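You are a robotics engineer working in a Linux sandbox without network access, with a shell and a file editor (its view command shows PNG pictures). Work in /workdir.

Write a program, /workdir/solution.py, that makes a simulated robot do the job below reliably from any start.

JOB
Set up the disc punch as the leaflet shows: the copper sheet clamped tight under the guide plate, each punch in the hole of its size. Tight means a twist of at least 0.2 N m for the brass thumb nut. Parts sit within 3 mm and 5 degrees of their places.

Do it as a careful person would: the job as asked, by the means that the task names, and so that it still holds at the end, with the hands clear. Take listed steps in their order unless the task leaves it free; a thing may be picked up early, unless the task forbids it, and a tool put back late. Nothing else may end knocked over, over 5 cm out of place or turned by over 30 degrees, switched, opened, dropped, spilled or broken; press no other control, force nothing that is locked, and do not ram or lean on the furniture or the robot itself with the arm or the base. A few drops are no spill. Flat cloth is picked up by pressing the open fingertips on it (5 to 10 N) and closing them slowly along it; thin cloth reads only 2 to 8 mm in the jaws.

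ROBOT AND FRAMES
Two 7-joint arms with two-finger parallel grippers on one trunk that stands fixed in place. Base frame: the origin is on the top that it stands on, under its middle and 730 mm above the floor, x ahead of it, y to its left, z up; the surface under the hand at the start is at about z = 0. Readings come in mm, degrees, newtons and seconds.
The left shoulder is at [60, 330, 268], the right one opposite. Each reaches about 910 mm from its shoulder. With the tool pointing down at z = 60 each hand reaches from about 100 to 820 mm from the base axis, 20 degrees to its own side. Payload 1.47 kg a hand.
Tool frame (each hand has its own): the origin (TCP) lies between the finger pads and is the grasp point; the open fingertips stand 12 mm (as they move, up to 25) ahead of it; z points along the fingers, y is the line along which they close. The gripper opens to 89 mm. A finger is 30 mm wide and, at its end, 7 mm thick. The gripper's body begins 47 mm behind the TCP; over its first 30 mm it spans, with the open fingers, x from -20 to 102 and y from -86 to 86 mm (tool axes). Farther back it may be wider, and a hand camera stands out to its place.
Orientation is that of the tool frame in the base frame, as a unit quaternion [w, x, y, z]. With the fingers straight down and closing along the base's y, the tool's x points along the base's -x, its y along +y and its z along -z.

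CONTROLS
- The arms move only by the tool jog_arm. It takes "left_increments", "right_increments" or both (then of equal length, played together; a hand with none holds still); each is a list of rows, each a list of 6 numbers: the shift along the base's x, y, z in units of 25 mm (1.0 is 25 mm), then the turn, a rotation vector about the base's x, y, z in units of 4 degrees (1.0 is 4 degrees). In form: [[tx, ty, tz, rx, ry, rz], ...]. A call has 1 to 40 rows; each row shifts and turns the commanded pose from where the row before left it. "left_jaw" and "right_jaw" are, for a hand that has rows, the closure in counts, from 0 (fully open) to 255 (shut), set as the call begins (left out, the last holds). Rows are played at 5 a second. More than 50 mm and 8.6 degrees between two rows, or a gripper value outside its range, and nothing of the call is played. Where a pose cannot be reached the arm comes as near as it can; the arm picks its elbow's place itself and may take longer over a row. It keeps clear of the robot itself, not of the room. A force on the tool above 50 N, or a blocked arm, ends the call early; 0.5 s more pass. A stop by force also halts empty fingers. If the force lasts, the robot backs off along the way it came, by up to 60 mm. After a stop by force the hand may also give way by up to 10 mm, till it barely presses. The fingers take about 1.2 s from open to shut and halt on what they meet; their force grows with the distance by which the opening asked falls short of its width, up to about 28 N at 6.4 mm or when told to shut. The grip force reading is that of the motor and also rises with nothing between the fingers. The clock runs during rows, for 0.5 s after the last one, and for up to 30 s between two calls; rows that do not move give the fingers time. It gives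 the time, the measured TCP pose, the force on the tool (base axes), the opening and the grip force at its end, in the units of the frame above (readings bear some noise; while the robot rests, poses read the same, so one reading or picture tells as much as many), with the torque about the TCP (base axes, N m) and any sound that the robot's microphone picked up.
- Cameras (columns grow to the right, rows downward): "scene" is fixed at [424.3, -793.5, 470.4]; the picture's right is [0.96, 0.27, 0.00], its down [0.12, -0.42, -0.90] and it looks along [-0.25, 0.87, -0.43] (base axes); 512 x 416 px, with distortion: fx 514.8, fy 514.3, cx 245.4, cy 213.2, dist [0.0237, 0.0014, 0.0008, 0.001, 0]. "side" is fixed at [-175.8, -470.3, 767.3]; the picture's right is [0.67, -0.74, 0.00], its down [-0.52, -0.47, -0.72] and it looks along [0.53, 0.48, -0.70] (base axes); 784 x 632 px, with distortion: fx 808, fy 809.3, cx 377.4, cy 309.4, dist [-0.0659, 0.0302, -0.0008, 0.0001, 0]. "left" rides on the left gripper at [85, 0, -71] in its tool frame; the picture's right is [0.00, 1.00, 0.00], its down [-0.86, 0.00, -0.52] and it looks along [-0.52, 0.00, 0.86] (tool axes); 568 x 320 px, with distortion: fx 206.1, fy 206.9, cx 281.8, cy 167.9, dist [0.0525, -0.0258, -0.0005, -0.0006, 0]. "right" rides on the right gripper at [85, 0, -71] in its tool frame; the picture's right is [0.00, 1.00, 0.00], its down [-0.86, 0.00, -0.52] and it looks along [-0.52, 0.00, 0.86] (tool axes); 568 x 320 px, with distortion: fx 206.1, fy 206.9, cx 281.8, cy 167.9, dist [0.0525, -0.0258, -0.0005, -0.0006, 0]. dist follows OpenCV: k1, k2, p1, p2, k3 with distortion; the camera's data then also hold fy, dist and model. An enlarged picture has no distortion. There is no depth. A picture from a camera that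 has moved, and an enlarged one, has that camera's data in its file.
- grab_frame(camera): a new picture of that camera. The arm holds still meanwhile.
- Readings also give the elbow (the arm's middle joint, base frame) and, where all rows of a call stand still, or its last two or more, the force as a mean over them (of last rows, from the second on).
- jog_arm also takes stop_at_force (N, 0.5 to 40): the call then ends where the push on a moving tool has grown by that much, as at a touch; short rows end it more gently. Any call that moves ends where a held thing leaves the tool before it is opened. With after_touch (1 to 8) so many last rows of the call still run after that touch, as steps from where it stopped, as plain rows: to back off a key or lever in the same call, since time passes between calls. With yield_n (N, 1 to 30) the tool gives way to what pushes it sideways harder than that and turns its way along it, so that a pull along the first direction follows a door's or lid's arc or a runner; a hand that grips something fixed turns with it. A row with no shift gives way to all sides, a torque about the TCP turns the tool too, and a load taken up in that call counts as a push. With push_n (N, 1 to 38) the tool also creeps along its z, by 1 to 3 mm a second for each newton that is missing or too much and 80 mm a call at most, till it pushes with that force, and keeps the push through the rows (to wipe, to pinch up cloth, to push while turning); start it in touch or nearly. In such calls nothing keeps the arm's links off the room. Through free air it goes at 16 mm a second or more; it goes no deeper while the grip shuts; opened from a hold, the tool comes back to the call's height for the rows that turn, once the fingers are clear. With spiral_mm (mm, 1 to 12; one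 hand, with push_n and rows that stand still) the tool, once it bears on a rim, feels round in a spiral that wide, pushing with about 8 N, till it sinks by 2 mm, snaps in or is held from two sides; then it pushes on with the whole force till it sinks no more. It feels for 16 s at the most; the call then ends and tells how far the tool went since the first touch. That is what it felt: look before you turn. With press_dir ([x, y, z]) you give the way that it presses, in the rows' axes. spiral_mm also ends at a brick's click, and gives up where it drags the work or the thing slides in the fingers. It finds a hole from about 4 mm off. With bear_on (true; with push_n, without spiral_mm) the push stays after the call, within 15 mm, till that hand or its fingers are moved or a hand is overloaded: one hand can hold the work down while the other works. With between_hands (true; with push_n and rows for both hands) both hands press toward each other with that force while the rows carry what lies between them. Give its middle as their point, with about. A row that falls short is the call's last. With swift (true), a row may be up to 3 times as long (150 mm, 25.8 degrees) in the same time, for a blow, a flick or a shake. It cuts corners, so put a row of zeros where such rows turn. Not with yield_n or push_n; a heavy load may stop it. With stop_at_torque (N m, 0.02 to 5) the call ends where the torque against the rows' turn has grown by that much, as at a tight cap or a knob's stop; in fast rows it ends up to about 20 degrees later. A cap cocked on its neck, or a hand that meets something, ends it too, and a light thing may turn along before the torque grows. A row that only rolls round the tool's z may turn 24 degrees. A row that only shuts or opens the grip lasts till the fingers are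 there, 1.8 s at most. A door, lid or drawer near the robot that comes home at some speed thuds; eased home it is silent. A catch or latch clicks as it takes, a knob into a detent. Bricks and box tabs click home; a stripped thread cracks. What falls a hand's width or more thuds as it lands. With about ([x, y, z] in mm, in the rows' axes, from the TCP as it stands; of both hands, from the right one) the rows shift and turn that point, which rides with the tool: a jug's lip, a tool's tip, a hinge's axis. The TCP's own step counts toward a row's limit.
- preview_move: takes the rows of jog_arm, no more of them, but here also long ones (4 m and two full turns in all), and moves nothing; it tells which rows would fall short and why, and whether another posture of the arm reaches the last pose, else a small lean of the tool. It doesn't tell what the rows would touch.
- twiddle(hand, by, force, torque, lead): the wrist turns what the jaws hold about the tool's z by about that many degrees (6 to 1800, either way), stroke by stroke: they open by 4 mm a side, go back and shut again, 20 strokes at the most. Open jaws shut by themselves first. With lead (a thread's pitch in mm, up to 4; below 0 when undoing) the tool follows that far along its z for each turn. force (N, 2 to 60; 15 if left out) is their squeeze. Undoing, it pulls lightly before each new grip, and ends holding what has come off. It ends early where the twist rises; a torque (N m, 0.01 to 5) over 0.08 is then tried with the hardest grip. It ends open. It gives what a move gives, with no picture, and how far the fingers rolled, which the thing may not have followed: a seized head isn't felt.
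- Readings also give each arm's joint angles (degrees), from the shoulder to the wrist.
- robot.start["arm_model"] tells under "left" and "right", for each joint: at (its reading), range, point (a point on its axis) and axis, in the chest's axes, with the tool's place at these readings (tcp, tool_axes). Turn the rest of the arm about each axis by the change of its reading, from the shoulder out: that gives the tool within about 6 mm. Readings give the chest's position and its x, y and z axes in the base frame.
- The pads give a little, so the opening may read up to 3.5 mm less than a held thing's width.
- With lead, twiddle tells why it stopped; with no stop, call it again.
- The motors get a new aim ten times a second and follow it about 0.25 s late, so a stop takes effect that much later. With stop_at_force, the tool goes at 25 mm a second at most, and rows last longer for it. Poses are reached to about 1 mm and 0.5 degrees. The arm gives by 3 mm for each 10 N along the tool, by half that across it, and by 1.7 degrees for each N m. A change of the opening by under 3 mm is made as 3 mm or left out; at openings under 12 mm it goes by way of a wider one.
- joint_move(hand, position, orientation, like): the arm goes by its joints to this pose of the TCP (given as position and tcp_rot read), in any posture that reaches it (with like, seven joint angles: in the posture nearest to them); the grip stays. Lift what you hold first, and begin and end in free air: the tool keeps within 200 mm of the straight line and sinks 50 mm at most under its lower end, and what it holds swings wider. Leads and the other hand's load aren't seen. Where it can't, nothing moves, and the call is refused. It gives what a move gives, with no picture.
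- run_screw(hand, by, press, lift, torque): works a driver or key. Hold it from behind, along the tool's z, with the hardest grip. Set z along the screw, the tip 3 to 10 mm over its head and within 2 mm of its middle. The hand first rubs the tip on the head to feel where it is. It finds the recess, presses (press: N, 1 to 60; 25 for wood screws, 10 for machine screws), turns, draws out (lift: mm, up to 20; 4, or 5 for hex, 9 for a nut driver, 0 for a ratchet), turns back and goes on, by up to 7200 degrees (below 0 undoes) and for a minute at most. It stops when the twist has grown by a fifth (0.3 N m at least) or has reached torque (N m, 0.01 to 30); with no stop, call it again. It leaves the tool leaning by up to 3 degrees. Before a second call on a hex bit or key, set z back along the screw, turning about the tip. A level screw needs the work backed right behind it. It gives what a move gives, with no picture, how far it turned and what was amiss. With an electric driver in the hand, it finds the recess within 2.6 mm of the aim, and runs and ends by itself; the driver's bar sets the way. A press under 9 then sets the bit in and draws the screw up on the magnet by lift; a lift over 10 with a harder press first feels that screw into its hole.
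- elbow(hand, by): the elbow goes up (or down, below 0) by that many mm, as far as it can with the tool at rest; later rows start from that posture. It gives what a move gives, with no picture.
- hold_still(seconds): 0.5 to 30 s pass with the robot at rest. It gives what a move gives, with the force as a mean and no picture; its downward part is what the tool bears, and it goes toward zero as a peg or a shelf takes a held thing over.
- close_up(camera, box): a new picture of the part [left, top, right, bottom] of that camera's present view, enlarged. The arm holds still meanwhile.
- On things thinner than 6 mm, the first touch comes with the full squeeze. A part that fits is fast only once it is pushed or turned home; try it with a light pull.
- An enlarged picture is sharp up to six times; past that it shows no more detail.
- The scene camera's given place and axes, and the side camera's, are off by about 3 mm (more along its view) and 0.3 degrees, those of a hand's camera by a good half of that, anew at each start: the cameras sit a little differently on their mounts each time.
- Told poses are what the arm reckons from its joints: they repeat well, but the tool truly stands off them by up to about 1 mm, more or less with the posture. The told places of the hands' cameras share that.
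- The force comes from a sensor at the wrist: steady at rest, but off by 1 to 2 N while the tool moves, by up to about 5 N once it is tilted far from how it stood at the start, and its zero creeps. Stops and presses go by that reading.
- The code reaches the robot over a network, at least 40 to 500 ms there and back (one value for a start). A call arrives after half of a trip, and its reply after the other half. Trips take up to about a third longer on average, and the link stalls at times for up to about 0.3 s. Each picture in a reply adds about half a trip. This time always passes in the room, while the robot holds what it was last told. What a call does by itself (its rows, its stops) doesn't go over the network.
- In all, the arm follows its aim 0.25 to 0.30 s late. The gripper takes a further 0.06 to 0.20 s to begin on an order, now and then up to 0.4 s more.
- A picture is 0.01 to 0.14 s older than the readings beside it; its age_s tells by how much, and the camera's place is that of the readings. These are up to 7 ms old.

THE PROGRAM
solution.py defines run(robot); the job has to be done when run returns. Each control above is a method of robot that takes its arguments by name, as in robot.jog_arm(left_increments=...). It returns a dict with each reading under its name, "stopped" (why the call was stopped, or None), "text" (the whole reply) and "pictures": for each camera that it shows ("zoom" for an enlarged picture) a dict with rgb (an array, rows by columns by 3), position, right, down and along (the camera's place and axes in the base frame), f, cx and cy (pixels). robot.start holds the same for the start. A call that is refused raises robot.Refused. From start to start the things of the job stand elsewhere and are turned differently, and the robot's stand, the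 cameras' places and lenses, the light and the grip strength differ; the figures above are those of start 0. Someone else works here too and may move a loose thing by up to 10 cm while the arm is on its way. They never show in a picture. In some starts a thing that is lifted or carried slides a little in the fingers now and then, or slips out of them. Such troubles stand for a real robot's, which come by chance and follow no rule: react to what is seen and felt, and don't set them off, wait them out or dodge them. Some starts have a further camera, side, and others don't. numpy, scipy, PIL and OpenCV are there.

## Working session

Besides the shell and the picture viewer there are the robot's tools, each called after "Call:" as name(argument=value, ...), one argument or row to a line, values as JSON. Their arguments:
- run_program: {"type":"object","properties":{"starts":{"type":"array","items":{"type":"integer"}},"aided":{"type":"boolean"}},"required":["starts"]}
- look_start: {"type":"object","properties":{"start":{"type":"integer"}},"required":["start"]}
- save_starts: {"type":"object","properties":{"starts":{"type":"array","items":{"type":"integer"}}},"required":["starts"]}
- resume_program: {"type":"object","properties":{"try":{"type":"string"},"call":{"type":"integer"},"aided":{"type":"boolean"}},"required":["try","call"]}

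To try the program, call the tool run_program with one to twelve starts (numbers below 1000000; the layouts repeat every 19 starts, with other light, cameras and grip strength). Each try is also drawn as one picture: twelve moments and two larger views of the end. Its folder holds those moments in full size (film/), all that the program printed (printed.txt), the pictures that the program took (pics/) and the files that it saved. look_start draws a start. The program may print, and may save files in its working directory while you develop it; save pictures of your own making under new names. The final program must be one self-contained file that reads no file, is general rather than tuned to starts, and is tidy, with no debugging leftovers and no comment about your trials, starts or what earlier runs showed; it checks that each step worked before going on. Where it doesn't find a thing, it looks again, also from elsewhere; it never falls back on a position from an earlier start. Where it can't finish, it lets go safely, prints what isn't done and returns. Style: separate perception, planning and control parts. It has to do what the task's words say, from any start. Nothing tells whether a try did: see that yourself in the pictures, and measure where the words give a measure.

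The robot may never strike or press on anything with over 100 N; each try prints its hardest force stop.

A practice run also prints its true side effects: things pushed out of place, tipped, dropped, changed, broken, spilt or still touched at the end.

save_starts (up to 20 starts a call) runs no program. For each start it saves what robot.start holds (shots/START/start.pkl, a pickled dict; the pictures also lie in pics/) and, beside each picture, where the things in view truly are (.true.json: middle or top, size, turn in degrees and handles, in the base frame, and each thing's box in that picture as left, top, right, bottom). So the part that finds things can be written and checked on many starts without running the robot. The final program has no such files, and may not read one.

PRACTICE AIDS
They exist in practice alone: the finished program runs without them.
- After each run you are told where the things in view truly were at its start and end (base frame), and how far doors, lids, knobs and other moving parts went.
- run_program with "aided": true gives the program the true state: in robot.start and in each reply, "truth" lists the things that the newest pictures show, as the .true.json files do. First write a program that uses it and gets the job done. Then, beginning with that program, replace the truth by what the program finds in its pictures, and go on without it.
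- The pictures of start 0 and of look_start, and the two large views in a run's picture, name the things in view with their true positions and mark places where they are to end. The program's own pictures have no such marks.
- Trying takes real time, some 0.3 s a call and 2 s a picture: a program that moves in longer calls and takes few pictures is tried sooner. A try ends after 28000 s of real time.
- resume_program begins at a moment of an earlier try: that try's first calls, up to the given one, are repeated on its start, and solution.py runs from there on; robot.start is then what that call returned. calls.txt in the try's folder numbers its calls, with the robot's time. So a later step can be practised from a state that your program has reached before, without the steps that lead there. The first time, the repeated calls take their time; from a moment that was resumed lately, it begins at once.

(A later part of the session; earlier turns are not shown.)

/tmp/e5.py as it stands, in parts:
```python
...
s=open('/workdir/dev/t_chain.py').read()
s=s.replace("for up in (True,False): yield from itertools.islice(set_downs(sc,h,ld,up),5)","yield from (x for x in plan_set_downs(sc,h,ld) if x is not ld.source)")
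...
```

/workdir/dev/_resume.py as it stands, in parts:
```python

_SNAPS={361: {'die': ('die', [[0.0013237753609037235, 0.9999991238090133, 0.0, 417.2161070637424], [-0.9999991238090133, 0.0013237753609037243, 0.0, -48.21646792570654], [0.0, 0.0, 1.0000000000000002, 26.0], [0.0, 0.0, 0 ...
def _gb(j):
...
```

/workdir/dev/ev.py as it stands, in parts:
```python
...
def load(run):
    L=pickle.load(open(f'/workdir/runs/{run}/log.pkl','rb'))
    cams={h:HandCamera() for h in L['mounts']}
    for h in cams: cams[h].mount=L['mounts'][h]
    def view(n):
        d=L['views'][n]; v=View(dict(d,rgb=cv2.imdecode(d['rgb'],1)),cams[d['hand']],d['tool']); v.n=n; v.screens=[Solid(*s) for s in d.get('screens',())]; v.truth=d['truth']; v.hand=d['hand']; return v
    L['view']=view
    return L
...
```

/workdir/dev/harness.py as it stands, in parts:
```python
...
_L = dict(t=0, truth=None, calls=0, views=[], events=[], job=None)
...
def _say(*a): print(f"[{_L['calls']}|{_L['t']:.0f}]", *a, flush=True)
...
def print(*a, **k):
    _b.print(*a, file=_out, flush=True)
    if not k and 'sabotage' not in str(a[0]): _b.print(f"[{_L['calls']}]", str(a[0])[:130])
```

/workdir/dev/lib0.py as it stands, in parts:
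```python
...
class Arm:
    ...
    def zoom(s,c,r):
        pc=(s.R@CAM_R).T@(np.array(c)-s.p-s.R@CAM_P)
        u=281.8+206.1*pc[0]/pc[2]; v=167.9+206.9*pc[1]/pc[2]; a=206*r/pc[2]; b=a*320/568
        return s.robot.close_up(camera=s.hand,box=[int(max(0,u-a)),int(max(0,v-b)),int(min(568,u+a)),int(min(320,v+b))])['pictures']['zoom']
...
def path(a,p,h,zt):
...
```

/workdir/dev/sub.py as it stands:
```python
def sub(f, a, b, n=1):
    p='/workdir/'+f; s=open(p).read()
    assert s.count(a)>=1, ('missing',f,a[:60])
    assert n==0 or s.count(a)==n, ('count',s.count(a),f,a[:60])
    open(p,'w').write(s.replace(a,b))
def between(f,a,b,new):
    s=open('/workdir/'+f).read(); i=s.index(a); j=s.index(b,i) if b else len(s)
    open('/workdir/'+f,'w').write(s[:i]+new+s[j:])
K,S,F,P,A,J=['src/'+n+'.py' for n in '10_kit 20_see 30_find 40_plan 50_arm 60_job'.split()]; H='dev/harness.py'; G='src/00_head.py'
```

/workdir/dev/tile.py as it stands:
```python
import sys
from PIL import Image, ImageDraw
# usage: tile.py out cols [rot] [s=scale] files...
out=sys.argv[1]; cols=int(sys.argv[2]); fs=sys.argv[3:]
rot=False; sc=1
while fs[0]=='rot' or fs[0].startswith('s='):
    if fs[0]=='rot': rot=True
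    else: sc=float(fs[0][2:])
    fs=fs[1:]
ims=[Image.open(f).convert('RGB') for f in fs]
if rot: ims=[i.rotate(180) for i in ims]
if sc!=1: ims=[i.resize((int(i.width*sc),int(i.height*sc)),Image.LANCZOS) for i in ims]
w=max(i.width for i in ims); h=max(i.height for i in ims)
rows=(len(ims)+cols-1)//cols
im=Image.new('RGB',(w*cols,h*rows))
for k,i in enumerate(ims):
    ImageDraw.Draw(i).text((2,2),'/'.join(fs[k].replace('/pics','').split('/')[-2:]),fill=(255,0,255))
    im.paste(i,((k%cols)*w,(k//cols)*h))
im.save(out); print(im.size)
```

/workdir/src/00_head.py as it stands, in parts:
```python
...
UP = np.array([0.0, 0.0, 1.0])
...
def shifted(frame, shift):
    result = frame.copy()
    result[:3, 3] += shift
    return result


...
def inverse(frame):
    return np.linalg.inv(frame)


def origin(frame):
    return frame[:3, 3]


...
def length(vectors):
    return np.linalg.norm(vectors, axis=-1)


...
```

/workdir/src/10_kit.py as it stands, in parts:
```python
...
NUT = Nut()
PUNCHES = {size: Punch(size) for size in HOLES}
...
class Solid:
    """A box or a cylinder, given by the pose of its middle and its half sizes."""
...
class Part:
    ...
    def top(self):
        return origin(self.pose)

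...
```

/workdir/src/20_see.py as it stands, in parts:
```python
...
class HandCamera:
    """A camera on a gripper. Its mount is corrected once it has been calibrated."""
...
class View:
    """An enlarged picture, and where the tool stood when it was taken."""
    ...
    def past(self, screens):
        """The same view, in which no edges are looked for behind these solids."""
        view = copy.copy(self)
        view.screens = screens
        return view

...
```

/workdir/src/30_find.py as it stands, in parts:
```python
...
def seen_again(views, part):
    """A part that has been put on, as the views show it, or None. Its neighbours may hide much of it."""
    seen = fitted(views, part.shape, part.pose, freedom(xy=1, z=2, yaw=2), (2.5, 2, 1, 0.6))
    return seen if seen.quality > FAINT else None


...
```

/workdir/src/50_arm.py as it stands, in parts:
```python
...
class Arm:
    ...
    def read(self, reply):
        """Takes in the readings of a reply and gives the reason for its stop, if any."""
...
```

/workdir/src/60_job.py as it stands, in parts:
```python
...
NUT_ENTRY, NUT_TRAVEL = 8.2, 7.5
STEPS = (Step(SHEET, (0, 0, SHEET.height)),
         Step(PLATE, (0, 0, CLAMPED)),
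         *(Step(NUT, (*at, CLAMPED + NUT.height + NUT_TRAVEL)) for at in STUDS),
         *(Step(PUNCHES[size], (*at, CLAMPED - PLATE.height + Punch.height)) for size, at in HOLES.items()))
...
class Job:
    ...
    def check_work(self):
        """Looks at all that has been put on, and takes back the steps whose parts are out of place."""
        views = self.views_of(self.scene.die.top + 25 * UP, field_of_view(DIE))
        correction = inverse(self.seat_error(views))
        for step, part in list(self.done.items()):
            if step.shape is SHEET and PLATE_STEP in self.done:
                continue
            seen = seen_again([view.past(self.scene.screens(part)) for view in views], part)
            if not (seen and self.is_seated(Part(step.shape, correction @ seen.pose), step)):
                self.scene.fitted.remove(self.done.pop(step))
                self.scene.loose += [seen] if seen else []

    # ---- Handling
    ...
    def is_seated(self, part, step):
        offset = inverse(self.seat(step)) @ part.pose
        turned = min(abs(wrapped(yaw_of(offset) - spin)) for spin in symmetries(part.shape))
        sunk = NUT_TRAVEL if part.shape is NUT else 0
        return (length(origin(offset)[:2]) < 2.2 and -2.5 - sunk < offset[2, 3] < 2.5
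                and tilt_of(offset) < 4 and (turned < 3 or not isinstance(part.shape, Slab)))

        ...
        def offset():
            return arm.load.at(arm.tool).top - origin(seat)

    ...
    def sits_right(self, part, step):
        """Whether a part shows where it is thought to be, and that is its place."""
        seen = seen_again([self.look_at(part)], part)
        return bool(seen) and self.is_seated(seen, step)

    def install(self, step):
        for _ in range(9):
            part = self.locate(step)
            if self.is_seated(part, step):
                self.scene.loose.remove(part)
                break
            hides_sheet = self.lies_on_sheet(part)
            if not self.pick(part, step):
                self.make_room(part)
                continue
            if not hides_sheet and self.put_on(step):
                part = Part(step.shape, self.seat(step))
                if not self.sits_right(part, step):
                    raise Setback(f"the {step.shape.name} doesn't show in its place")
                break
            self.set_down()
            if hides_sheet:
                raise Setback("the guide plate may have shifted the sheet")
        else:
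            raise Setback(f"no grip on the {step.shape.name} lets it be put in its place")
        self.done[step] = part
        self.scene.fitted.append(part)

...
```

```bash
cd /workdir && python - <<'E'
import json,glob,os
for f in sorted(glob.glob('runs/048_start54/pics/*zoom.json')):
    n=int(os.path.basename(f)[:3])
    if 380<n<540:
        d=json.load(open(f))
        print(n,[round(x) for x in d['position']],round(d['f']),end=' | ')
E
```

```text
384 [405, 20, 210] 592 | 387 [270, 67, 360] 552 | 390 [411, 66, 360] 605 | 393 [339, 216, 361] 829 | 397 [440, 102, 181] 586 | 407 [484, -118, 185] 428 | 408 [484, -118, 185] 383 | 417 [483, -118, 206] 582 | 420 [300, -316, 361] 533 | 423 [420, -311, 360] 593 | 426 [349, -160, 360] 807 | 431 [445, -427, 186] 577 | 439 [467, -150, 184] 411 | 440 [468, -150, 185] 404 | 446 [468, -151, 208] 572 | 449 [286, -349, 359] 525 | 452 [419, -347, 361] 590 | 455 [350, -196, 360] 807 | 459 [496, -435, 188] 582 | 466 [455, -139, 184] 414 | 467 [455, -139, 184] 380 | 473 [455, -139, 209] 572 | 477 [263, -388, 399] 336 | 481 [400, -300, 400] 332 | 484 [307, -213, 400] 337 | 487 [399, -139, 401] 332 | 490 [250, -60, 399] 335 | 493 [400, 20, 400] 332 | 499 [284, 134, 400] 337 | 502 [400, 70, 402] 331 | 505 [251, -9, 401] 335 | 508 [400, -90, 401] 331 | 512 [250, -170, 401] 335 | 519 [280, -429, 360] 657 | 522 [420, -430, 360] 692 | 525 [349, -281, 361] 933 | 531 [308, 211, 361] 622 | 534 [420, 215, 360] 668 | 537 [351, 65, 361] 871 | 
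```

```bash
cd /workdir && P=runs/048_start54/pics && python dev/tile.py v/a.png 2 $P/446_zoom.png $P/466_zoom.png $P/473_zoom.png $P/417_zoom.png && cat $P/473_zoom.json && cat dev/t_common.py
```

```text
(1136, 638)
{"position": [455.4, -138.9, 209.0], "right": [-0.7119, -0.7023, -0.0007], "down": [-0.6013, 0.609, 0.5173], "along": [-0.3629, 0.3686, -0.8558], "f": 572.1, "cx": 279.1, "cy": 208.3, "age_s": 0.028}import sys,pickle,glob,time
for f in sorted(glob.glob('/workdir/src/[0-4]*.py')): exec(compile(open(f).read(),f,'exec'))
np.set_printoptions(precision=2,suppress=True,linewidth=200)
NAMES={'ten':10,'twelve':12,'fourteen':14,'sixteen':16,'nineteen':19,'twenty-two':22,'twenty-five':25}
def draw(view,parts,s=1):
    im=np.clip(view.rgb,0,255).astype('u1').copy()
    if s!=1: im=cv2.resize(im,None,fx=s,fy=s)
    for p in parts:
        rows=p.shape.outline(apply(inverse(p.pose),origin(view.pose)))
        for u,v in (view.project(apply(p.pose,rows[:,:3]))+.5)*s-.5: cv2.circle(im,(int(round(u)),int(round(v))),0,(0,255,0),2 if s>=1 else 1)
    return im
def save(ims,cols,name='v/a.png'):
    ims=list(ims); ims+=[ims[0]*0]*(-len(ims)%cols)
    cv2.imwrite(name,np.vstack([np.hstack(ims[i:i+cols]) for i in range(0,len(ims),cols)])[...,::-1])
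```

View /workdir/v/a.png

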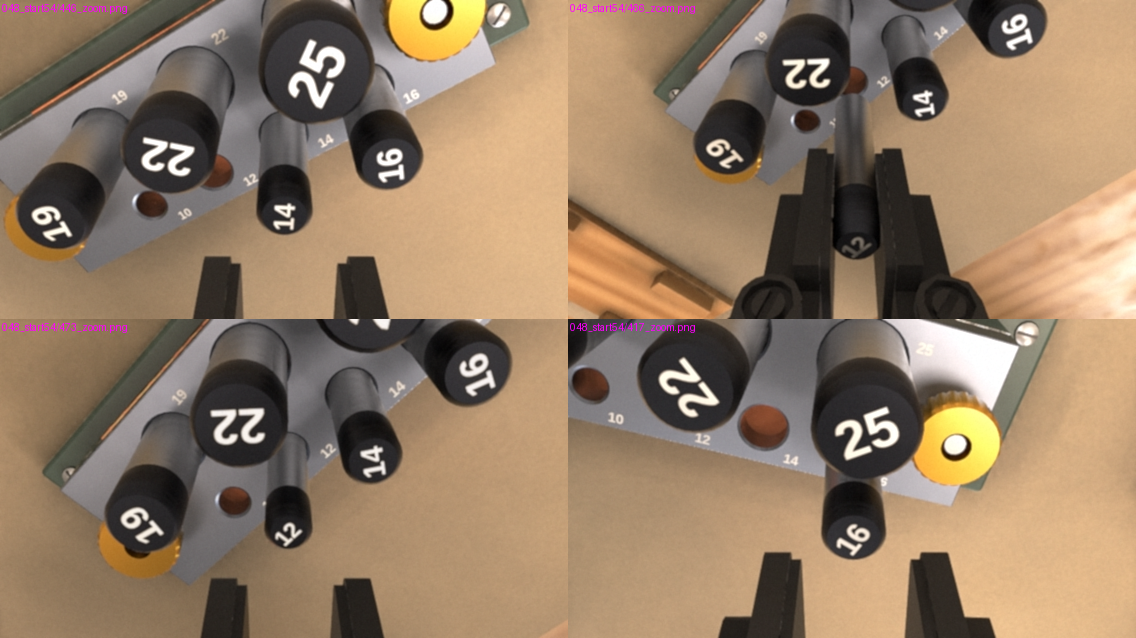

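```bash
cd /workdir && cat dev/harness.py && cat dev/build.sh && sh dev/build.sh dev/harness.py
```

```text
# ---------------- development harness ----------------
import pickle as _pk, time as _tm, traceback as _tb
np.set_printoptions(precision=1, suppress=True, linewidth=200)
_L = dict(t=0, truth=None, calls=0, views=[], events=[], job=None)
def _P(p): return 'None' if p is None else f"{p.shape.name} {p.top} yaw{yaw_of(p.pose):.1f} tilt{tilt_of(p.pose):.1f} q{p.quality:.2f}"
def _T(T): return f"{origin(T)} h{tool_angles(T)[0]:.0f} p{tool_angles(T)[1]:.0f}"
def _say(*a): print(f"[{_L['calls']}|{_L['t']:.0f}]", *a, flush=True)
def _truth(shape, near):
    key = {10:'ten m',12:'twelve',14:'fourteen',16:'sixteen',19:'nineteen',22:'twenty-two',25:'twenty-five'}.get(shape.width) if isinstance(shape,Punch) else shape.name
    ts = [t for t in (_L['truth'] or []) if key in t['name']]
    return min(ts, key=lambda t: length(near - t['centre'])) if ts else None
def _err(p):
    t = p and _truth(p.shape, p.middle)
    return f"err{p.middle - t['centre']} ttilt{t.get('tilt',0)}" if t else ''
class _Robot:
    def __init__(s, r): s._r = r; s.start = r.start; s.Refused = r.Refused
    def __getattr__(s, n):
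        f = getattr(s._r, n)
        def g(**k):
            if _L['calls'] > _G.get('_MAX', 1500): raise RuntimeError('call cap')
            r = f(**k); _L['calls'] += 1; _L['t'] = r.get('time', _L['t']); _L['truth'] = r.get('truth', _L['truth']); 
            if 'left_position' in r and n != 'preview_move': _L['prev'] = _L.get('last', r); _L['last'] = r
            if n == 'preview_move' and 'fall short' in r['text']: _say('  preview', r['text'][r['text'].index('fall short'):][10:130])
            if n in ('twiddle','elbow') or 'push_n' in k:
                h = _L['job'].arm.hand
                _say(' ', n, {a:b for a,b in k.items() if a in('torque','spiral_mm')}, r[h+'_position'], (r['stopped'] or '').split('): ')[-1][:60], r.get('fingers rolled',''), r.get(f'the {h} tool went since the first touch',''))
            if n == 'jog_arm' and 'short' in r['text']: _say('  JOG', [l for l in r['text'].split('\n') if 'short' in l])
            snd = [l for l in r['text'].split('\n') if 'sound' in l or 'heard' in l]
            if snd: _say('  SOUND', snd)
            return r
        return g
def _wrap(owner, name, show):
    f = owner[name] if isinstance(owner, dict) else getattr(owner, name)
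    def g(*a, **k):
        r = f(*a, **k); m = show(r, *a, **k)
        if m: _say(name, m)
        return r
    owner.__setitem__(name, g) if isinstance(owner, dict) else setattr(owner, name, g)
def _keep(r, v, picture, camera, tool):
    v.n = len(_L['views']); _L['views'].append(dict(rgb=cv2.imencode('.png',picture['rgb'])[1], f=picture['f'], cx=picture['cx'], cy=picture['cy'], tool=tool, hand=_L['job'].arm.hand, truth=_L['truth'], call=_L['calls']))
def _ev(kind, views, shape, frame, r):
    _L['events'].append((kind, [v.n for v in views], shape.name, frame.copy(), r and (r.shape.name, r.pose.copy(), r.quality)))
    for v in views: _L['views'][v.n]['screens'] = [(s.pose, tuple(s.half), s.round) for s in v.screens]
    return f"#{len(_L['events'])-1} "
_G = globals()
_wrap(View, '__init__', _keep)
_wrap(_G, 'identify', lambda r, vs, g, m: _ev('identify', vs, g.shape, g.pose, r) + f"{g.top} -> {_P(r)} {_err(r)}")
_wrap(_G, 'follow_up', lambda r, v, p: _ev('follow', [v], p.shape, p.pose, r) + (f"d{r.top - p.top} q{r.quality:.2f} {_err(r)}" if r else 'NONE exp' + _err(p)))
_wrap(_G, 'grip_seen', lambda r, v, s, g: _ev('grip', [v], s, g, r) + f"{origin(g)} d{r.top - origin(g)} turn{turn_of(r.pose @ inverse(g))[1]:.1f} q{r.quality:.2f} {_err(Part(s, v.tool @ r.pose))}")
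_wrap(_G, 'work_error', lambda r, vs, w: _ev('work', vs, w.shape, w.pose, Part(w.shape, r @ w.pose)) + f"d{origin(r @ w.pose) - w.top} {yaw_of(r):.1f}")
_wrap(Job, 'calibrate', lambda r, j: f"{j.arm.hand} {_P(j.scene.die)} mount{origin(j.arm.camera.mount) - origin(HandCamera.NOMINAL)}")
_wrap(Job, 'count_parts', lambda r, j, vs: _ev('survey', vs, DIE, j.scene.die.pose, None) + ' '.join(f"{p.shape.name[:5]}:{p.quality:.2f}" for p in j.scene.loose) + f" missing {[s.name for s in j.missing()]}")
_wrap(Arm, 'grip', lambda r, a, l, *x: f"{r} {a.hand} {l.shape.name} {_T(a.tool)} w{a.opening} f{_L['last'][a.hand+'_grip_force']}")
_wrap(Job, 'lower_into_seat', lambda r, j, t: f"{r} {_T(j.arm.tool)} off{j.arm.load.at(j.arm.tool).top - origin(t)}")
_wrap(Job, 'drag', lambda r, j, p: _P(p) + ' ' + _T(j.arm.tool))
_wrap(Job, 'set_down', lambda r, j: _P(j.scene.loose[-1]))
_wrap(Arm, 'touch', lambda r, a, goal, force, **k: r and a.tool[2,3]-goal[2,3] > (6 if a.load else 1) and f"gap {a.tool[2,3]-goal[2,3]:.1f} {_L['last'][a.hand+'_wrist_force']} was {_L['prev'][a.hand+'_wrist_force']} {_L['last']['stopped'][:22]}")
_wrap(Job, 'take_hold', lambda r, j, p, g: not r and f"FAILED {j.arm.hand} {_T(g)} at {_T(j.arm.tool)}")
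_L['chk'] = []
_wrap(_G, 'seen_again', lambda r, vs, p: _L['chk'].append((_ev('again', vs, p.shape, p.pose, r), f"{p.shape.name[:2]}:" + (f"{r.quality:.2f}/{length(r.top-p.top):.1f}" if r else 'NONE'))) if len(vs) > 1 else _ev('seat', vs, p.shape, p.pose, r) + (f"d{r.top - p.top} q{r.quality:.2f}" if r else 'NONE') + ' exp' + _err(p))
def _chk(r, j):
    c, _L['chk'] = _L['chk'], []
    return (c[0][0] if c else '') + ' '.join(x[1] for x in c) + f" done {len(j.done)}"
_wrap(Job, 'check_work', _chk)
def _plain(p): return (p.shape.name, p.pose.tolist())
_L['snaps'] = {}
def _snap(j):
    s = j.scene
    _L['snaps'][_L['calls']] = dict(die=_plain(s.die), leaflet=s.leaflet.tolist(), holders={k.name: [_plain(p) for p in v] for k, v in s.holders.items()},
        loose=[_plain(p) for p in s.loose], done={STEPS.index(k): _plain(v) for k, v in j.done.items()}, tight=j.tight, scenery=[s.tolist() for _, s in j.false_leads],
        mounts={h: a.camera.mount.tolist() for h, a in j.arms.items()}, seen={h: v.tolist() for h, v in j.die_seen_by.items()}, hand=j.arm.hand)
def _restore(j, d):
    SH = {s.name: s for s in (DIE, SHEET, PLATE, NUT, REST, REST_BAR, STAND, *PUNCHES.values())}
    P = lambda t: Part(SH[t[0]], np.array(t[1]))
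    j.done = {STEPS[k]: P(v) for k, v in d['done'].items()}
    j.scene = Scene(P(d['die']), np.array(d['leaflet']), {SH[k]: [P(p) for p in v] for k, v in d['holders'].items()}, [P(p) for p in d['loose']], list(j.done.values()))
    j.tight, j.false_leads, j.arm = d['tight'], [([NUT, *PUNCHES.values()], np.array(s)) for s in d['scenery']], j.arms[d['hand']]
    for h, a in j.arms.items(): a.camera.mount = np.array(d['mounts'][h]); j.die_seen_by[h] = np.array(d['seen'][h])
_install = Job.install
def _inst(j, step, *a, **k):
    _L['job'].arm.robot.hold_still(seconds=0.5); _snap(j); _say('INSTALL', step.shape.name); return _install(j, step, *a, **k)
Job.install = _inst
_wrap(Job, '__init__', lambda r, j, robot: _L.update(job=j))
_run = run
SETBACKS_ALLOWED = 6
def run(robot):
    try: _run(_Robot(robot))
    except Exception: _b.print(_tb.format_exc()[-400:])
    j = _L['job']
    _pk.dump(dict(views=_L['views'], events=_L['events'], mounts={h: a.camera.mount for h, a in j.arms.items()}, leaflet=j.scene and j.scene.leaflet, snaps=_L["snaps"]), open('log.pkl', 'wb'))
    print(f"cpu {_tm.process_time():.0f}s")
import builtins as _b
_out = open('trace.txt', 'w')
def print(*a, **k):
    _b.print(*a, file=_out, flush=True)
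    if not k and 'sabotage' not in str(a[0]): _b.print(f"[{_L['calls']}]", str(a[0])[:130])
cd /workdir; cat src/*.py "$@" > solution.py; python -m py_compile solution.py && wc -l solution.py
2114 solution.py
```

Call:
run_program(
  starts=[54,50],
  aided=true,
)

```text
start 54: the program ran to its end; ended at 1272 s after 485 calls; force stops 0; side effects: none; picture: runs/049_start54/film.png
truly, at the start (base frame, mm): copper sheet middle [360.0, 147.0, 17.0], turned -94.0 degrees; guide plate middle [460.0, 141.0, 21.0], turned -94.0 degrees; ten millimetre punch middle [426.0, -315.0, 35.0], turned -81.0 degrees; twelve millimetre punch middle [437.0, -387.0, 35.0], turned -81.0 degrees; fourteen millimetre punch middle [431.0, -351.0, 35.0], turned -81.0 degrees; sixteen millimetre punch middle [403.0, 27.0, 30.0], turned 29.0 degrees; nineteen millimetre punch middle [366.0, -354.0, 30.0], turned -123.0 degrees; twenty-two millimetre punch middle [316.0, 22.0, 30.0], turned 13.0 degrees; twenty-five millimetre punch middle [183.0, -91.0, 30.0], turned -66.0 degrees; brass thumb nut middle [253.0, -165.0, 9.0], turned -140.0 degrees; brass thumb nut middle [295.0, -40.0, 9.0], turned 150.0 degrees; punch leaflet middle [632.0, -98.0, 133.0], turned -90.0 degrees; plate rest middle [410.0, 144.0, 8.0], turned -94.0 degrees; blue t-shirt middle [388.0, -598.0, 27.0], its own corners (two of the hem, then the upper outer ends) [[437.0, -543.0, 39.0], [438.0, -694.0, 6.0], [292.0, -613.0, 5.0], [420.0, -524.0, 31.0]], the middle of its top edge [433.0, -532.0, 6.0], 25% lying open; punch stand middle [452.0, -329.0, 10.0], turned -81.0 degrees; shirt tray middle [290.0, -606.0, 20.0], turned -90.0 degrees
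truly, at the end (base frame, mm): copper sheet middle [418.0, -99.0, 27.0], turned -90.0 degrees; guide plate middle [418.0, -98.0, 33.0], turned -90.0 degrees; ten millimetre punch middle [402.0, -58.0, 57.0], turned -128.0 degrees; twelve millimetre punch middle [402.0, -83.0, 57.0], turned -88.0 degrees; fourteen millimetre punch middle [402.0, -111.0, 57.0], turned -33.0 degrees; sixteen millimetre punch middle [402.0, -139.0, 57.0], turned -19.0 degrees; nineteen millimetre punch middle [429.0, -60.0, 57.0], turned -13.0 degrees; twenty-two millimetre punch middle [429.0, -95.0, 57.0], turned 48.0 degrees; twenty-five millimetre punch middle [429.0, -134.0, 57.0], turned -53.0 degrees; brass thumb nut middle [418.0, -164.0, 47.0], turned -170.0 degrees; brass thumb nut middle [418.0, -32.0, 47.0], turned 89.0 degrees; purple t-shirt middle [197.0, -615.0, 24.0], its own corners (two of the hem, then the upper outer ends) [[152.0, -593.0, 5.0], [184.0, -597.0, 6.0], [135.0, -584.0, 7.0], [227.0, -669.0, 5.0]], the middle of its top edge [204.0, -546.0, 6.0], 28% lying open; shirt tray middle [290.0, -606.0, 20.0], turned -90.0 degrees; blue t-shirt middle [388.0, -598.0, 27.0], its own corners (two of the hem, then the upper outer ends) [[437.0, -543.0, 39.0], [438.0, -694.0, 6.0], [292.0, -613.0, 5.0], [420.0, -524.0, 31.0]], the middle of its top edge [433.0, -532.0, 6.0], 25% lying open; gold end ball middle [294.0, 434.0, 7.0], turned -90.0 degrees; pendant bar middle [443.0, 638.0, 53.0], turned -90.0 degrees
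[481] The disc punch is set up.
[485] cpu 38s

start 50: the program ran to its end; ended at 1991 s after 788 calls; force stops 0; side effects: none; picture: runs/049_start50/film.png
truly, at the start (base frame, mm): copper sheet middle [262.0, 185.0, 17.0], turned -91.0 degrees; guide plate middle [362.0, 183.0, 21.0], turned -91.0 degrees; ten millimetre punch middle [239.0, -239.0, 35.0], turned -90.0 degrees; twelve millimetre punch middle [239.0, -311.0, 35.0], turned -90.0 degrees; fourteen millimetre punch middle [239.0, -275.0, 35.0], turned -90.0 degrees; sixteen millimetre punch middle [187.0, 136.0, 30.0], turned -52.0 degrees; nineteen millimetre punch middle [368.0, -136.0, 30.0], turned -13.0 degrees; twenty-two millimetre punch middle [127.0, -246.0, 30.0], turned 68.0 degrees; twenty-five millimetre punch middle [201.0, 69.0, 30.0], turned -47.0 degrees; brass thumb nut middle [175.0, -60.0, 9.0], turned 172.0 degrees; brass thumb nut middle [213.0, -119.0, 9.0], turned 154.0 degrees; punch leaflet middle [521.0, -34.0, 133.0], turned -88.0 degrees; plate rest middle [312.0, 184.0, 8.0], turned -91.0 degrees; punch stand middle [263.0, -257.0, 10.0], turned -90.0 degrees; blue t-shirt middle [288.0, -548.0, 27.0], its own corners (two of the hem, then the upper outer ends) [[337.0, -493.0, 39.0], [338.0, -644.0, 6.0], [192.0, -563.0, 5.0], [320.0, -474.0, 31.0]], the middle of its top edge [333.0, -482.0, 6.0], 25% lying open; blue barrel bead middle [325.0, 353.0, 9.0], turned -90.0 degrees
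truly, at the end (base frame, mm): copper sheet middle [319.0, -48.0, 27.0], turned -90.0 degrees; guide plate middle [318.0, -49.0, 33.0], turned -90.0 degrees; ten millimetre punch middle [302.0, -8.0, 57.0], turned -148.0 degrees; twelve millimetre punch middle [302.0, -34.0, 57.0], turned -141.0 degrees; fourteen millimetre punch middle [302.0, -61.0, 57.0], turned -22.0 degrees; sixteen millimetre punch middle [302.0, -89.0, 57.0], turned -112.0 degrees; nineteen millimetre punch middle [330.0, -11.0, 57.0], turned -53.0 degrees; twenty-two millimetre punch middle [330.0, -46.0, 57.0], turned 107.0 degrees; twenty-five millimetre punch middle [330.0, -84.0, 57.0], turned -45.0 degrees; brass thumb nut middle [318.0, 18.0, 47.0], turned 158.0 degrees; brass thumb nut middle [318.0, -114.0, 47.0], turned 132.0 degrees; blue t-shirt middle [288.0, -548.0, 27.0], its own corners (two of the hem, then the upper outer ends) [[337.0, -493.0, 39.0], [338.0, -644.0, 6.0], [192.0, -563.0, 5.0], [320.0, -474.0, 31.0]], the middle of its top edge [333.0, -482.0, 6.0], 25% lying open; shirt tray middle [190.0, -556.0, 20.0], turned -90.0 degrees; gold end ball middle [190.0, 542.0, 7.0], turned -90.0 degrees; pendant bar middle [343.0, 688.0, 53.0], turned -90.0 degrees; gold end ball middle [194.0, 484.0, 7.0], turned -90.0 degrees
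[345] Setback: the 19 mm punch left the fingers.
[490] Setback: the 16 mm punch left the fingers.
[573] Setback: the 16 mm punch left the fingers.
[784] The disc punch is set up.
[788] cpu 97s
```

```bash
cd /workdir && grep -h "seen_again\|check_work" runs/049_start54/trace.txt | cut -c1-170; echo; grep -h "seen_again\|check_work" runs/049_start50/trace.txt | cut -c1-170 | tail -16
```

```text
[96|182] seen_again #5 d[1.  0.3 0.2] q0.82 experr[-0.1  0.6 -0.5] ttilt0
[132|242] seen_again #11 d[ 0.8  0.9 -0.8] q0.60 experr[-0.1 -0.4 -0.5] ttilt0
[166|307] seen_again #16 d[-0.3 -0.1  0.6] q0.87 experr[-0.6 -1.4  0. ] ttilt0
[196|353] seen_again #21 d[-0.1  0.2  0.5] q0.82 experr[-0.7 -1.4  0. ] ttilt0
[209|537] seen_again #22 d[-0.1  0.1  0.5] q0.83 experr[-0.6 -1.4 -0.5] ttilt0
[222|722] seen_again #23 d[-0.1  0.1  0.5] q0.79 experr[-0.7 -1.4 -0.5] ttilt0
[233|792] seen_again #24 d[ 0.  -0.1  0.3] q0.84 experr[-0.6 -1.4 -0.5] ttilt0
[241|815] seen_again #25 d[-0.2  0.2  0.2] q0.80 experr[-0.7 -1.4 -0.5] ttilt0
[249|854] seen_again #26 d[-0.  -0.2  0.3] q0.82 experr[-0.6 -1.4 -0.5] ttilt0
[281|906] seen_again #31 d[-0.3 -0.4 -1.2] q0.83 experr[-0.2 -1.4  0. ] ttilt0
[312|958] seen_again #36 d[-0.4 -0.7 -1.5] q0.78 experr[-0.1 -1.4  0. ] ttilt0
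[345|1017] seen_again #41 d[-0.3 -1.1 -1.7] q0.73 experr[-0.1 -1.4  0. ] ttilt0
[375|1070] seen_again #46 d[-1.1 -0.  -1.4] q0.88 experr[-0.7 -0.9  0. ] ttilt0
[409|1131] seen_again #51 d[-0.9  0.6 -1.5] q0.83 experr[-0.7 -0.4  0. ] ttilt0
[439|1188] seen_again #56 d[-0.6  0.9 -1.8] q0.82 experr[-0.6 -1.4  0. ] ttilt0
[472|1245] seen_again #61 d[-0.9  0.7 -1.8] q0.82 experr[-0.6 -0.9  0. ] ttilt0
[481|1259] check_work #63 gu:0.92/1.7 th:0.72/0.4 th:0.79/0.5 25:0.71/0.3 22:0.69/0.4 19:0.66/0.7 16:0.73/0.4 14:0.71/1.0 12:0.72/0.8 10:0.69/0.8 done 11

[209|589] seen_again #21 d[-0.1  0.   0.2] q0.83 experr[ 0.1 -0.4 -0.5] ttilt0
[221|777] seen_again #22 d[ 0.1 -0.2  0.2] q0.72 experr[ 0.  -0.4 -0.5] ttilt0
[230|826] seen_again #23 d[-0.3 -0.1 -0.1] q0.80 experr[ 0.1 -0.4 -0.5] ttilt0
[242|859] seen_again #24 d[0.2 0.3 0.5] q0.76 experr[ 0.  -0.4 -0.5] ttilt0
[253|887] seen_again #25 d[-0.  -0.  -0.2] q0.81 experr[ 0.1 -0.4 -0.5] ttilt0
[292|976] seen_again #30 d[ 0.4 -0.2 -0.4] q0.84 experr[-0.5 -0.4  0. ] ttilt0
[322|1033] seen_again #35 d[ 0.5 -0.4 -0. ] q0.82 experr[-0.4  0.6  0. ] ttilt0
[400|1177] check_work #41 gu:0.88/0.9 th:0.86/0.7 th:0.79/1.2 25:0.74/0.9 22:0.78/1.0 done 6
[467|1339] seen_again #53 d[-0.2 -0.6 -1.3] q0.88 experr[-0.6  0.3  0. ] ttilt0
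[550|1498] check_work #59 gu:0.90/1.0 th:0.86/0.7 th:0.78/1.3 25:0.76/0.7 22:0.76/1.0 19:0.81/0.8 done 7
[641|1676] check_work #71 gu:0.89/0.9 th:0.84/0.6 th:0.80/1.1 25:0.73/0.8 22:0.76/1.0 19:0.79/0.6 done 7
[674|1748] seen_again #81 d[ 1.2  0.2 -0.5] q0.58 experr[ 0.1 -0.3  0. ] ttilt0
[712|1830] seen_again #86 d[0.1 0.3 0.5] q0.85 experr[0.  0.6 0. ] ttilt0
[745|1897] seen_again #91 d[ 0.  -0.4 -0. ] q0.83 experr[0.1 0.6 0. ] ttilt0
[775|1960] seen_again #96 d[-0.1 -0.3  0.1] q0.90 experr[0.1 0.1 0. ] ttilt0
[784|1977] check_work #98 gu:0.82/1.0 th:0.80/0.5 th:0.83/0.6 25:0.80/0.7 22:0.78/0.9 19:0.79/0.4 16:0.80/0.6 14:0.77/0.6 12:0.82/0.9 10:0.79/0.9 done 11
```

```bash
cd /workdir && sed -n 60,204p src/10_kit.py
```

```text
        """The face that is turned to the eye."""
        z, way = (0, 1) if eye[2] > -self.height / 2 else (-self.height, -1)
        corners = np.array([[1, -1, 1], [1, 1, 1], [-1, 1, 1], [-1, -1, 1]])
        corners = corners * [self.length / 2, self.width / 2, z]
        sides = [line(corners[i - 1], corners[i]) for i in range(4)]
        holes = self.holes if abs(unit(eye)[2]) > 0.3 else ()
        return np.vstack(sides + [arc((x, y, z), r, 0, way * 2 * np.pi, dark=1) for x, y, r in holes])


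@dataclass(frozen=True)
class Punch:
    width: int
    height = 60.0
    cap = 14.0
    bevel = 1.5

    @property
    def name(self):
        return f"{self.width} mm punch"

    def outline(self, eye):
        body = Cylinder(eye, self.width / 2)
        steep = abs(eye[2]) > length(eye[:2]) + body.radius
        end, z = (body, -self.bevel) if steep else (Cylinder(eye, body.radius - self.bevel), 0)
        if eye[2] > 0:
            crown = end.far_rim(z, dark=1)
        else:
            crown = arc(z * UP, end.radius, end.right, end.left, dark=1)
        if eye[2] > -self.height:
            foot = body.near_rim(-self.height, count=16)
        else:
            foot = arc(-self.height * UP, body.radius - 0.2, count=40 if steep else 24)
        if length(eye[:2]) - body.radius < 0.08 * abs(eye[2]):
            return crown if eye[2] > 0 else foot
        upper = np.vstack([crown, body.near_rim(-self.cap, dark=1),
                           body.sides(-self.cap, -self.bevel, dark=1, count=6),
                           body.sides(-self.height, -self.cap, count=14)])
        return np.vstack([foot, upper[::3] if steep and eye[2] < 0 else upper])


@dataclass(frozen=True)
class Nut:
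    name = "thumb nut"
    width = 26.0
    height = 17.0
    head = 10.0
    face = 24.2
    hub = 16.0
    bore = 8.4

    def outline(self, eye):
        head, face, hub = (Cylinder(eye, width / 2) for width in (self.width, self.face, self.hub))
        sides = head.sides(1 - self.head, -1, count=3 if abs(eye[2]) > length(eye[:2]) else 8)
        neck = np.vstack([hub.sides(-self.height, -self.head, count=6),
                          hub.near_rim(-self.height, count=14)])
        if eye[2] < -self.height - 0.2 * length(eye[:2]):
            shoulder = arc(-self.head * UP, face.radius, count=40)
            for z in np.linspace(-self.height, -self.head - 1, 4):
                shoulder = beside_disc(shoulder, eye, z, hub.radius)
            return np.vstack([sides, neck[::2], shoulder, face.near_rim(0, count=8),
                              arc(-self.height * UP, self.bore / 2, 2 * np.pi, 0, dark=1)])
        neck = beside_disc(neck, eye, -self.head, head.radius)
        if eye[2] < 0.2 * length(eye[:2]):
            return np.vstack([sides, neck, face.near_rim(0), face.near_rim(-self.head, count=16)])
        return np.vstack([sides, neck, arc(0 * UP, face.radius, count=40),
                          arc(0 * UP, self.bore / 2, dark=1), head.near_rim(1 - self.head, count=12)])


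# Along the plate, x runs to the right of someone who faces the red stripe, and y away from them.
HOLES = {25: (36.0, 11.5), 22: (-3.0, 11.5), 19: (-38.0, 11.5),
         16: (40.5, -16.0), 14: (12.0, -16.0), 12: (-15.0, -16.0), 10: (-40.5, -16.0)}
STUDS = ((-66.0, 0.0), (66.0, 0.0))
STUD_WIDTH, STUD_HEIGHT, THREAD_LEAD = 8.0, 28.0, 1.25

DIE = Slab("die", 156, 56, 26, tuple((*at, size / 2 + 0.2) for size, at in HOLES.items()))
DIE_BASE = Slab("die base", 196, 74, 7)
SHEET = Slab("copper sheet", 118, 58, 1)
PLATE = Slab("guide plate", 156, 56, 11,
             tuple((*at, size / 2 + 1) for size, at in HOLES.items())
             + tuple((*at, 5.05) for at in STUDS))
NUT = Nut()
PUNCHES = {size: Punch(size) for size in HOLES}
REST = Slab("plate rest", 84, 174, 7)
REST_BAR = Slab("bar of the rest", 12, 44, 16)
STAND = Slab("punch stand", 152, 96, 20)
LEAFLET_WIDTH, LEAFLET_HEIGHT, LEAFLET_DEPTH = 420.0, 265.0, 193.0


@dataclass
class Solid:
    """A box or a cylinder, given by the pose of its middle and its half sizes."""

    pose: np.ndarray
    half: tuple
    round: bool = False

    def distance(self, points):
        local = np.abs((points - origin(self.pose)) @ self.pose[:3, :3])
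        if self.round:
            local[..., 0], local[..., 1] = length(local[..., :2]), 0
        excess = local - self.half
        return length(np.maximum(excess, 0)) + np.minimum(excess.max(axis=-1), 0)


@dataclass(eq=False)
class Part:
    shape: object
    pose: np.ndarray
    quality: float = 0.0

    @property
    def top(self):
        return origin(self.pose)

    @property
    def middle(self):
        return apply(self.pose, -self.shape.height / 2 * UP)

    @property
    def solid(self):
        shape, slab = self.shape, isinstance(self.shape, Slab)
        size = np.array([shape.length if slab else shape.width, shape.width, shape.height])
        return Solid(shifted(self.pose, self.middle - self.top), size / 2, round=not slab)

    @property
    def bottom(self):
        """The height of the lowest point."""
        solid, rise = self.solid, np.abs(self.pose[2, :3])
        if solid.round:
            rise = np.array([length(rise[:2]), 0, rise[2]])
        return self.middle[2] - rise @ solid.half


def faces(slab):
    """The frames of those faces of a slab that can be told apart."""
    return (UPRIGHT, shifted(UPSIDE_DOWN, -slab.height * UP)) if slab.holes else (UPRIGHT,)


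def symmetries(shape):
    """The turns about its axis that leave a shape as it is."""
    if shape is PLATE:
        return (0,)
    return (0, 180) if shape is SHEET else range(0, 360, 15)
```

```bash
cd /workdir && cat > /tmp/t54.py <<'E'
exec(open('dev/t_common.py').read())
import json,os
L=pickle.load(open('runs/049_start54/log.pkl','rb'))
ev=L['events'][56]; v=L['views'][ev[1][0]]
def told(j): 
    T=np.eye(4); T[:3,:3]=np.array([j['right'],j['down'],j['along']]).T; T[:3,3]=j['position']; return T
js=sorted(glob.glob('runs/049_start54/pics/*zoom.json'))
j=json.load(open(js[ev[1][0]])); print(js[ev[1][0]], j['f'], v['f'])
j2=json.load(open('runs/048_start54/pics/473_zoom.json'))
tool=told(j2)@inverse(told(j))@v['tool']
print(origin(v['tool']),origin(tool))
cam=HandCamera(); cam.mount=L['mounts'][v['hand']]
rgb=cv2.imread('runs/048_start54/pics/473_zoom.png')[...,::-1]
view=View(dict(rgb=rgb,f=j2['f'],cx=j2['cx'],cy=j2['cy']),cam,tool).past([Solid(*s) for s in v['screens']])
p=Part(PUNCHES[12],ev[3])
for dz in (0,.3,.6):
    q=Part(p.shape,shifted(p.pose,dz*UP)); s=seen_again([view],q); print(s.top-q.top,s.quality)
E
python /tmp/t54.py; grep -n -B7 -A1 "Setback" runs/049_start50/trace.txt | cut -c1-190
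```

```text
runs/049_start54/pics/488_zoom.json 577.1 577.1
[396.4 -79.1 139.1] [396.37 -78.58 138.81]
[-0.31  1.15 -1.91] 0.8011640088460136
[-0.29  1.12 -2.13] 0.7958804467403441
[-0.25  1.09 -2.34] 0.7908345060296516
67-[317|1022] work_error #34 d[ 0.2 -0.1 -0.3] 0.2
68-[319|1029] lower_into_seat True [329.9 -40.2  88.1] h-90 p-25 off[0.1 0.1 0.5]
69-[322|1033] seen_again #35 d[ 0.5 -0.4 -0. ] q0.82 experr[-0.4  0.6  0. ] ttilt0
70-[323|1035] INSTALL 19 mm punch
71-[332|1050] identify #36 [ 368.6 -136.9   59.2] -> 19 mm punch [ 368.6 -136.8   60. ] yaw0.0 tilt0.0 q0.74 err[ 0.6 -0.8 -0. ] ttilt0
72-[336|1059] follow_up #37 d[-0.4  1.  -0.8] q0.64 err[ 0.2  0.1 -0.8] ttilt0
73-[342|1071] grip True right 19 mm punch [ 368.4 -135.7   56.4] h152 p-0 w18.8 f27.8
74:Setback: the 19 mm punch left the fingers.
75-[391|1159] identify #38 [ 410. -170.   20.] -> 19 mm punch [ 414.8 -173.8    9.5] yaw-37.8 tilt90.0 q0.70 err[ 0.1 -0.4 -0.5] ttilt90
--
90-[462|1327] work_error #52 d[ 0.1 -0.1  0.2] 0.1
91-[464|1335] lower_into_seat True [324.2   8.9  74.8] h105 p56 off[ 0.2 -0.1 -1.5]
92-[467|1339] seen_again #53 d[-0.2 -0.6 -1.3] q0.88 experr[-0.6  0.3  0. ] ttilt0
93-[468|1341] INSTALL 16 mm punch
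94-[477|1354] identify #54 [187.2 135.2  59.3] -> 16 mm punch [186.9 135.4  60. ] yaw0.0 tilt0.0 q0.75 err[-0.1 -0.6  0. ] ttilt0
95-[481|1363] follow_up #55 d[-0.3  1.  -1.1] q0.75 err[-0.4  0.5 -1.1] ttilt0
96-[487|1375] grip True left 16 mm punch [186.5 136.3  56.8] h123 p-0 w15.9 f27.7
97:Setback: the 16 mm punch left the fingers.
98-[535|1474]   elbow {} [202.5, 125.0, 290.1]   
--
100-[541|1482] count_parts #57 12 mm:0.75 10 mm:0.73 14 mm:0.73 16 mm:0.72 missing []
101-[550|1498] work_error #58 d[ 0.2 -0.7 -0.7] 0.0
102-[550|1498] check_work #59 gu:0.90/1.0 th:0.86/0.7 th:0.78/1.3 25:0.76/0.7 22:0.76/1.0 19:0.81/0.8 done 7
103-[551|1501] INSTALL 16 mm punch
104-[560|1515] identify #65 [262.1 103.9   8. ] -> 16 mm punch [262. 104.   8.] yaw69.0 tilt90.0 q0.71 err[ 0.3 -1.   0. ] ttilt90
105-[564|1530] follow_up #66 d[-0.4  0.7 -1. ] q0.87 err[-0.2 -0.3 -1. ] ttilt90
106-[570|1542] grip True left 16 mm punch [258.2  96.3  28.7] h69 p45 w15.9 f28.2
107:Setback: the 16 mm punch left the fingers.
108-[623|1643] identify #67 [275.  127.5  20. ] -> 16 mm punch [278.1 133.5   8. ] yaw64.4 tilt90.0 q0.53 err[ 1.2 -1.6  0. ] ttilt90
```

```bash
cd /workdir && python - <<'E'
exec(open('/workdir/dev/sub.py').read())
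sub(J,"""        sunk = NUT_TRAVEL if part.shape is NUT else 0
        return (length(origin(offset)[:2]) < 2.2 and -2.5 - sunk < offset[2, 3] < 2.5
""","""        sunk = NUT_TRAVEL if part.shape is NUT else 0
        return (length(origin(offset)[:2]) < 2.2 and -4 - sunk < offset[2, 3] < 2.5
""")
sub(J,"""                if not self.sits_right(part, step):
                    raise""","""                if not self.sits_right(part, step):
                    self.scene.loose.append(part)  # so that the search for it begins there
                    raise""")
sub(J,"""                self.scene.loose += [seen] if seen else []
""","""                self.scene.loose.append(seen or part)
""")
E
cat > dev/doubt.py <<'E'

_sr = Job.sits_right; _doubted = set()
def _doubt(j, part, step):
    r = _sr(j, part, step)
    k = STEPS.index(step)
    if k in (_DOUBT := (0, 2, 5, 10) if j.scene.die.top[0] > 380 else (1, 3, 7, 9)) and k not in _doubted:
        _doubted.add(k); _say('sabotage doubt', step.shape.name); return False
    return r
Job.sits_right = _doubt
_sa = seen_again
def seen_again(views, part):
    r = _sa(views, part); j = _L['job']
    if len(views) > 1 and STEPS[10] in j.done and part.shape.name in (('guide plate', '14 mm punch') if j.scene.die.top[0] > 380 else ('thumb nut', '12 mm punch')) and part.shape.name not in _doubted:
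        _doubted.add(part.shape.name); _say('sabotage unseen', part.shape.name); return None
    return r
SETBACKS_ALLOWED = 9
E
sh dev/build.sh dev/harness.py dev/doubt.py
```

```text
2131 solution.py
```

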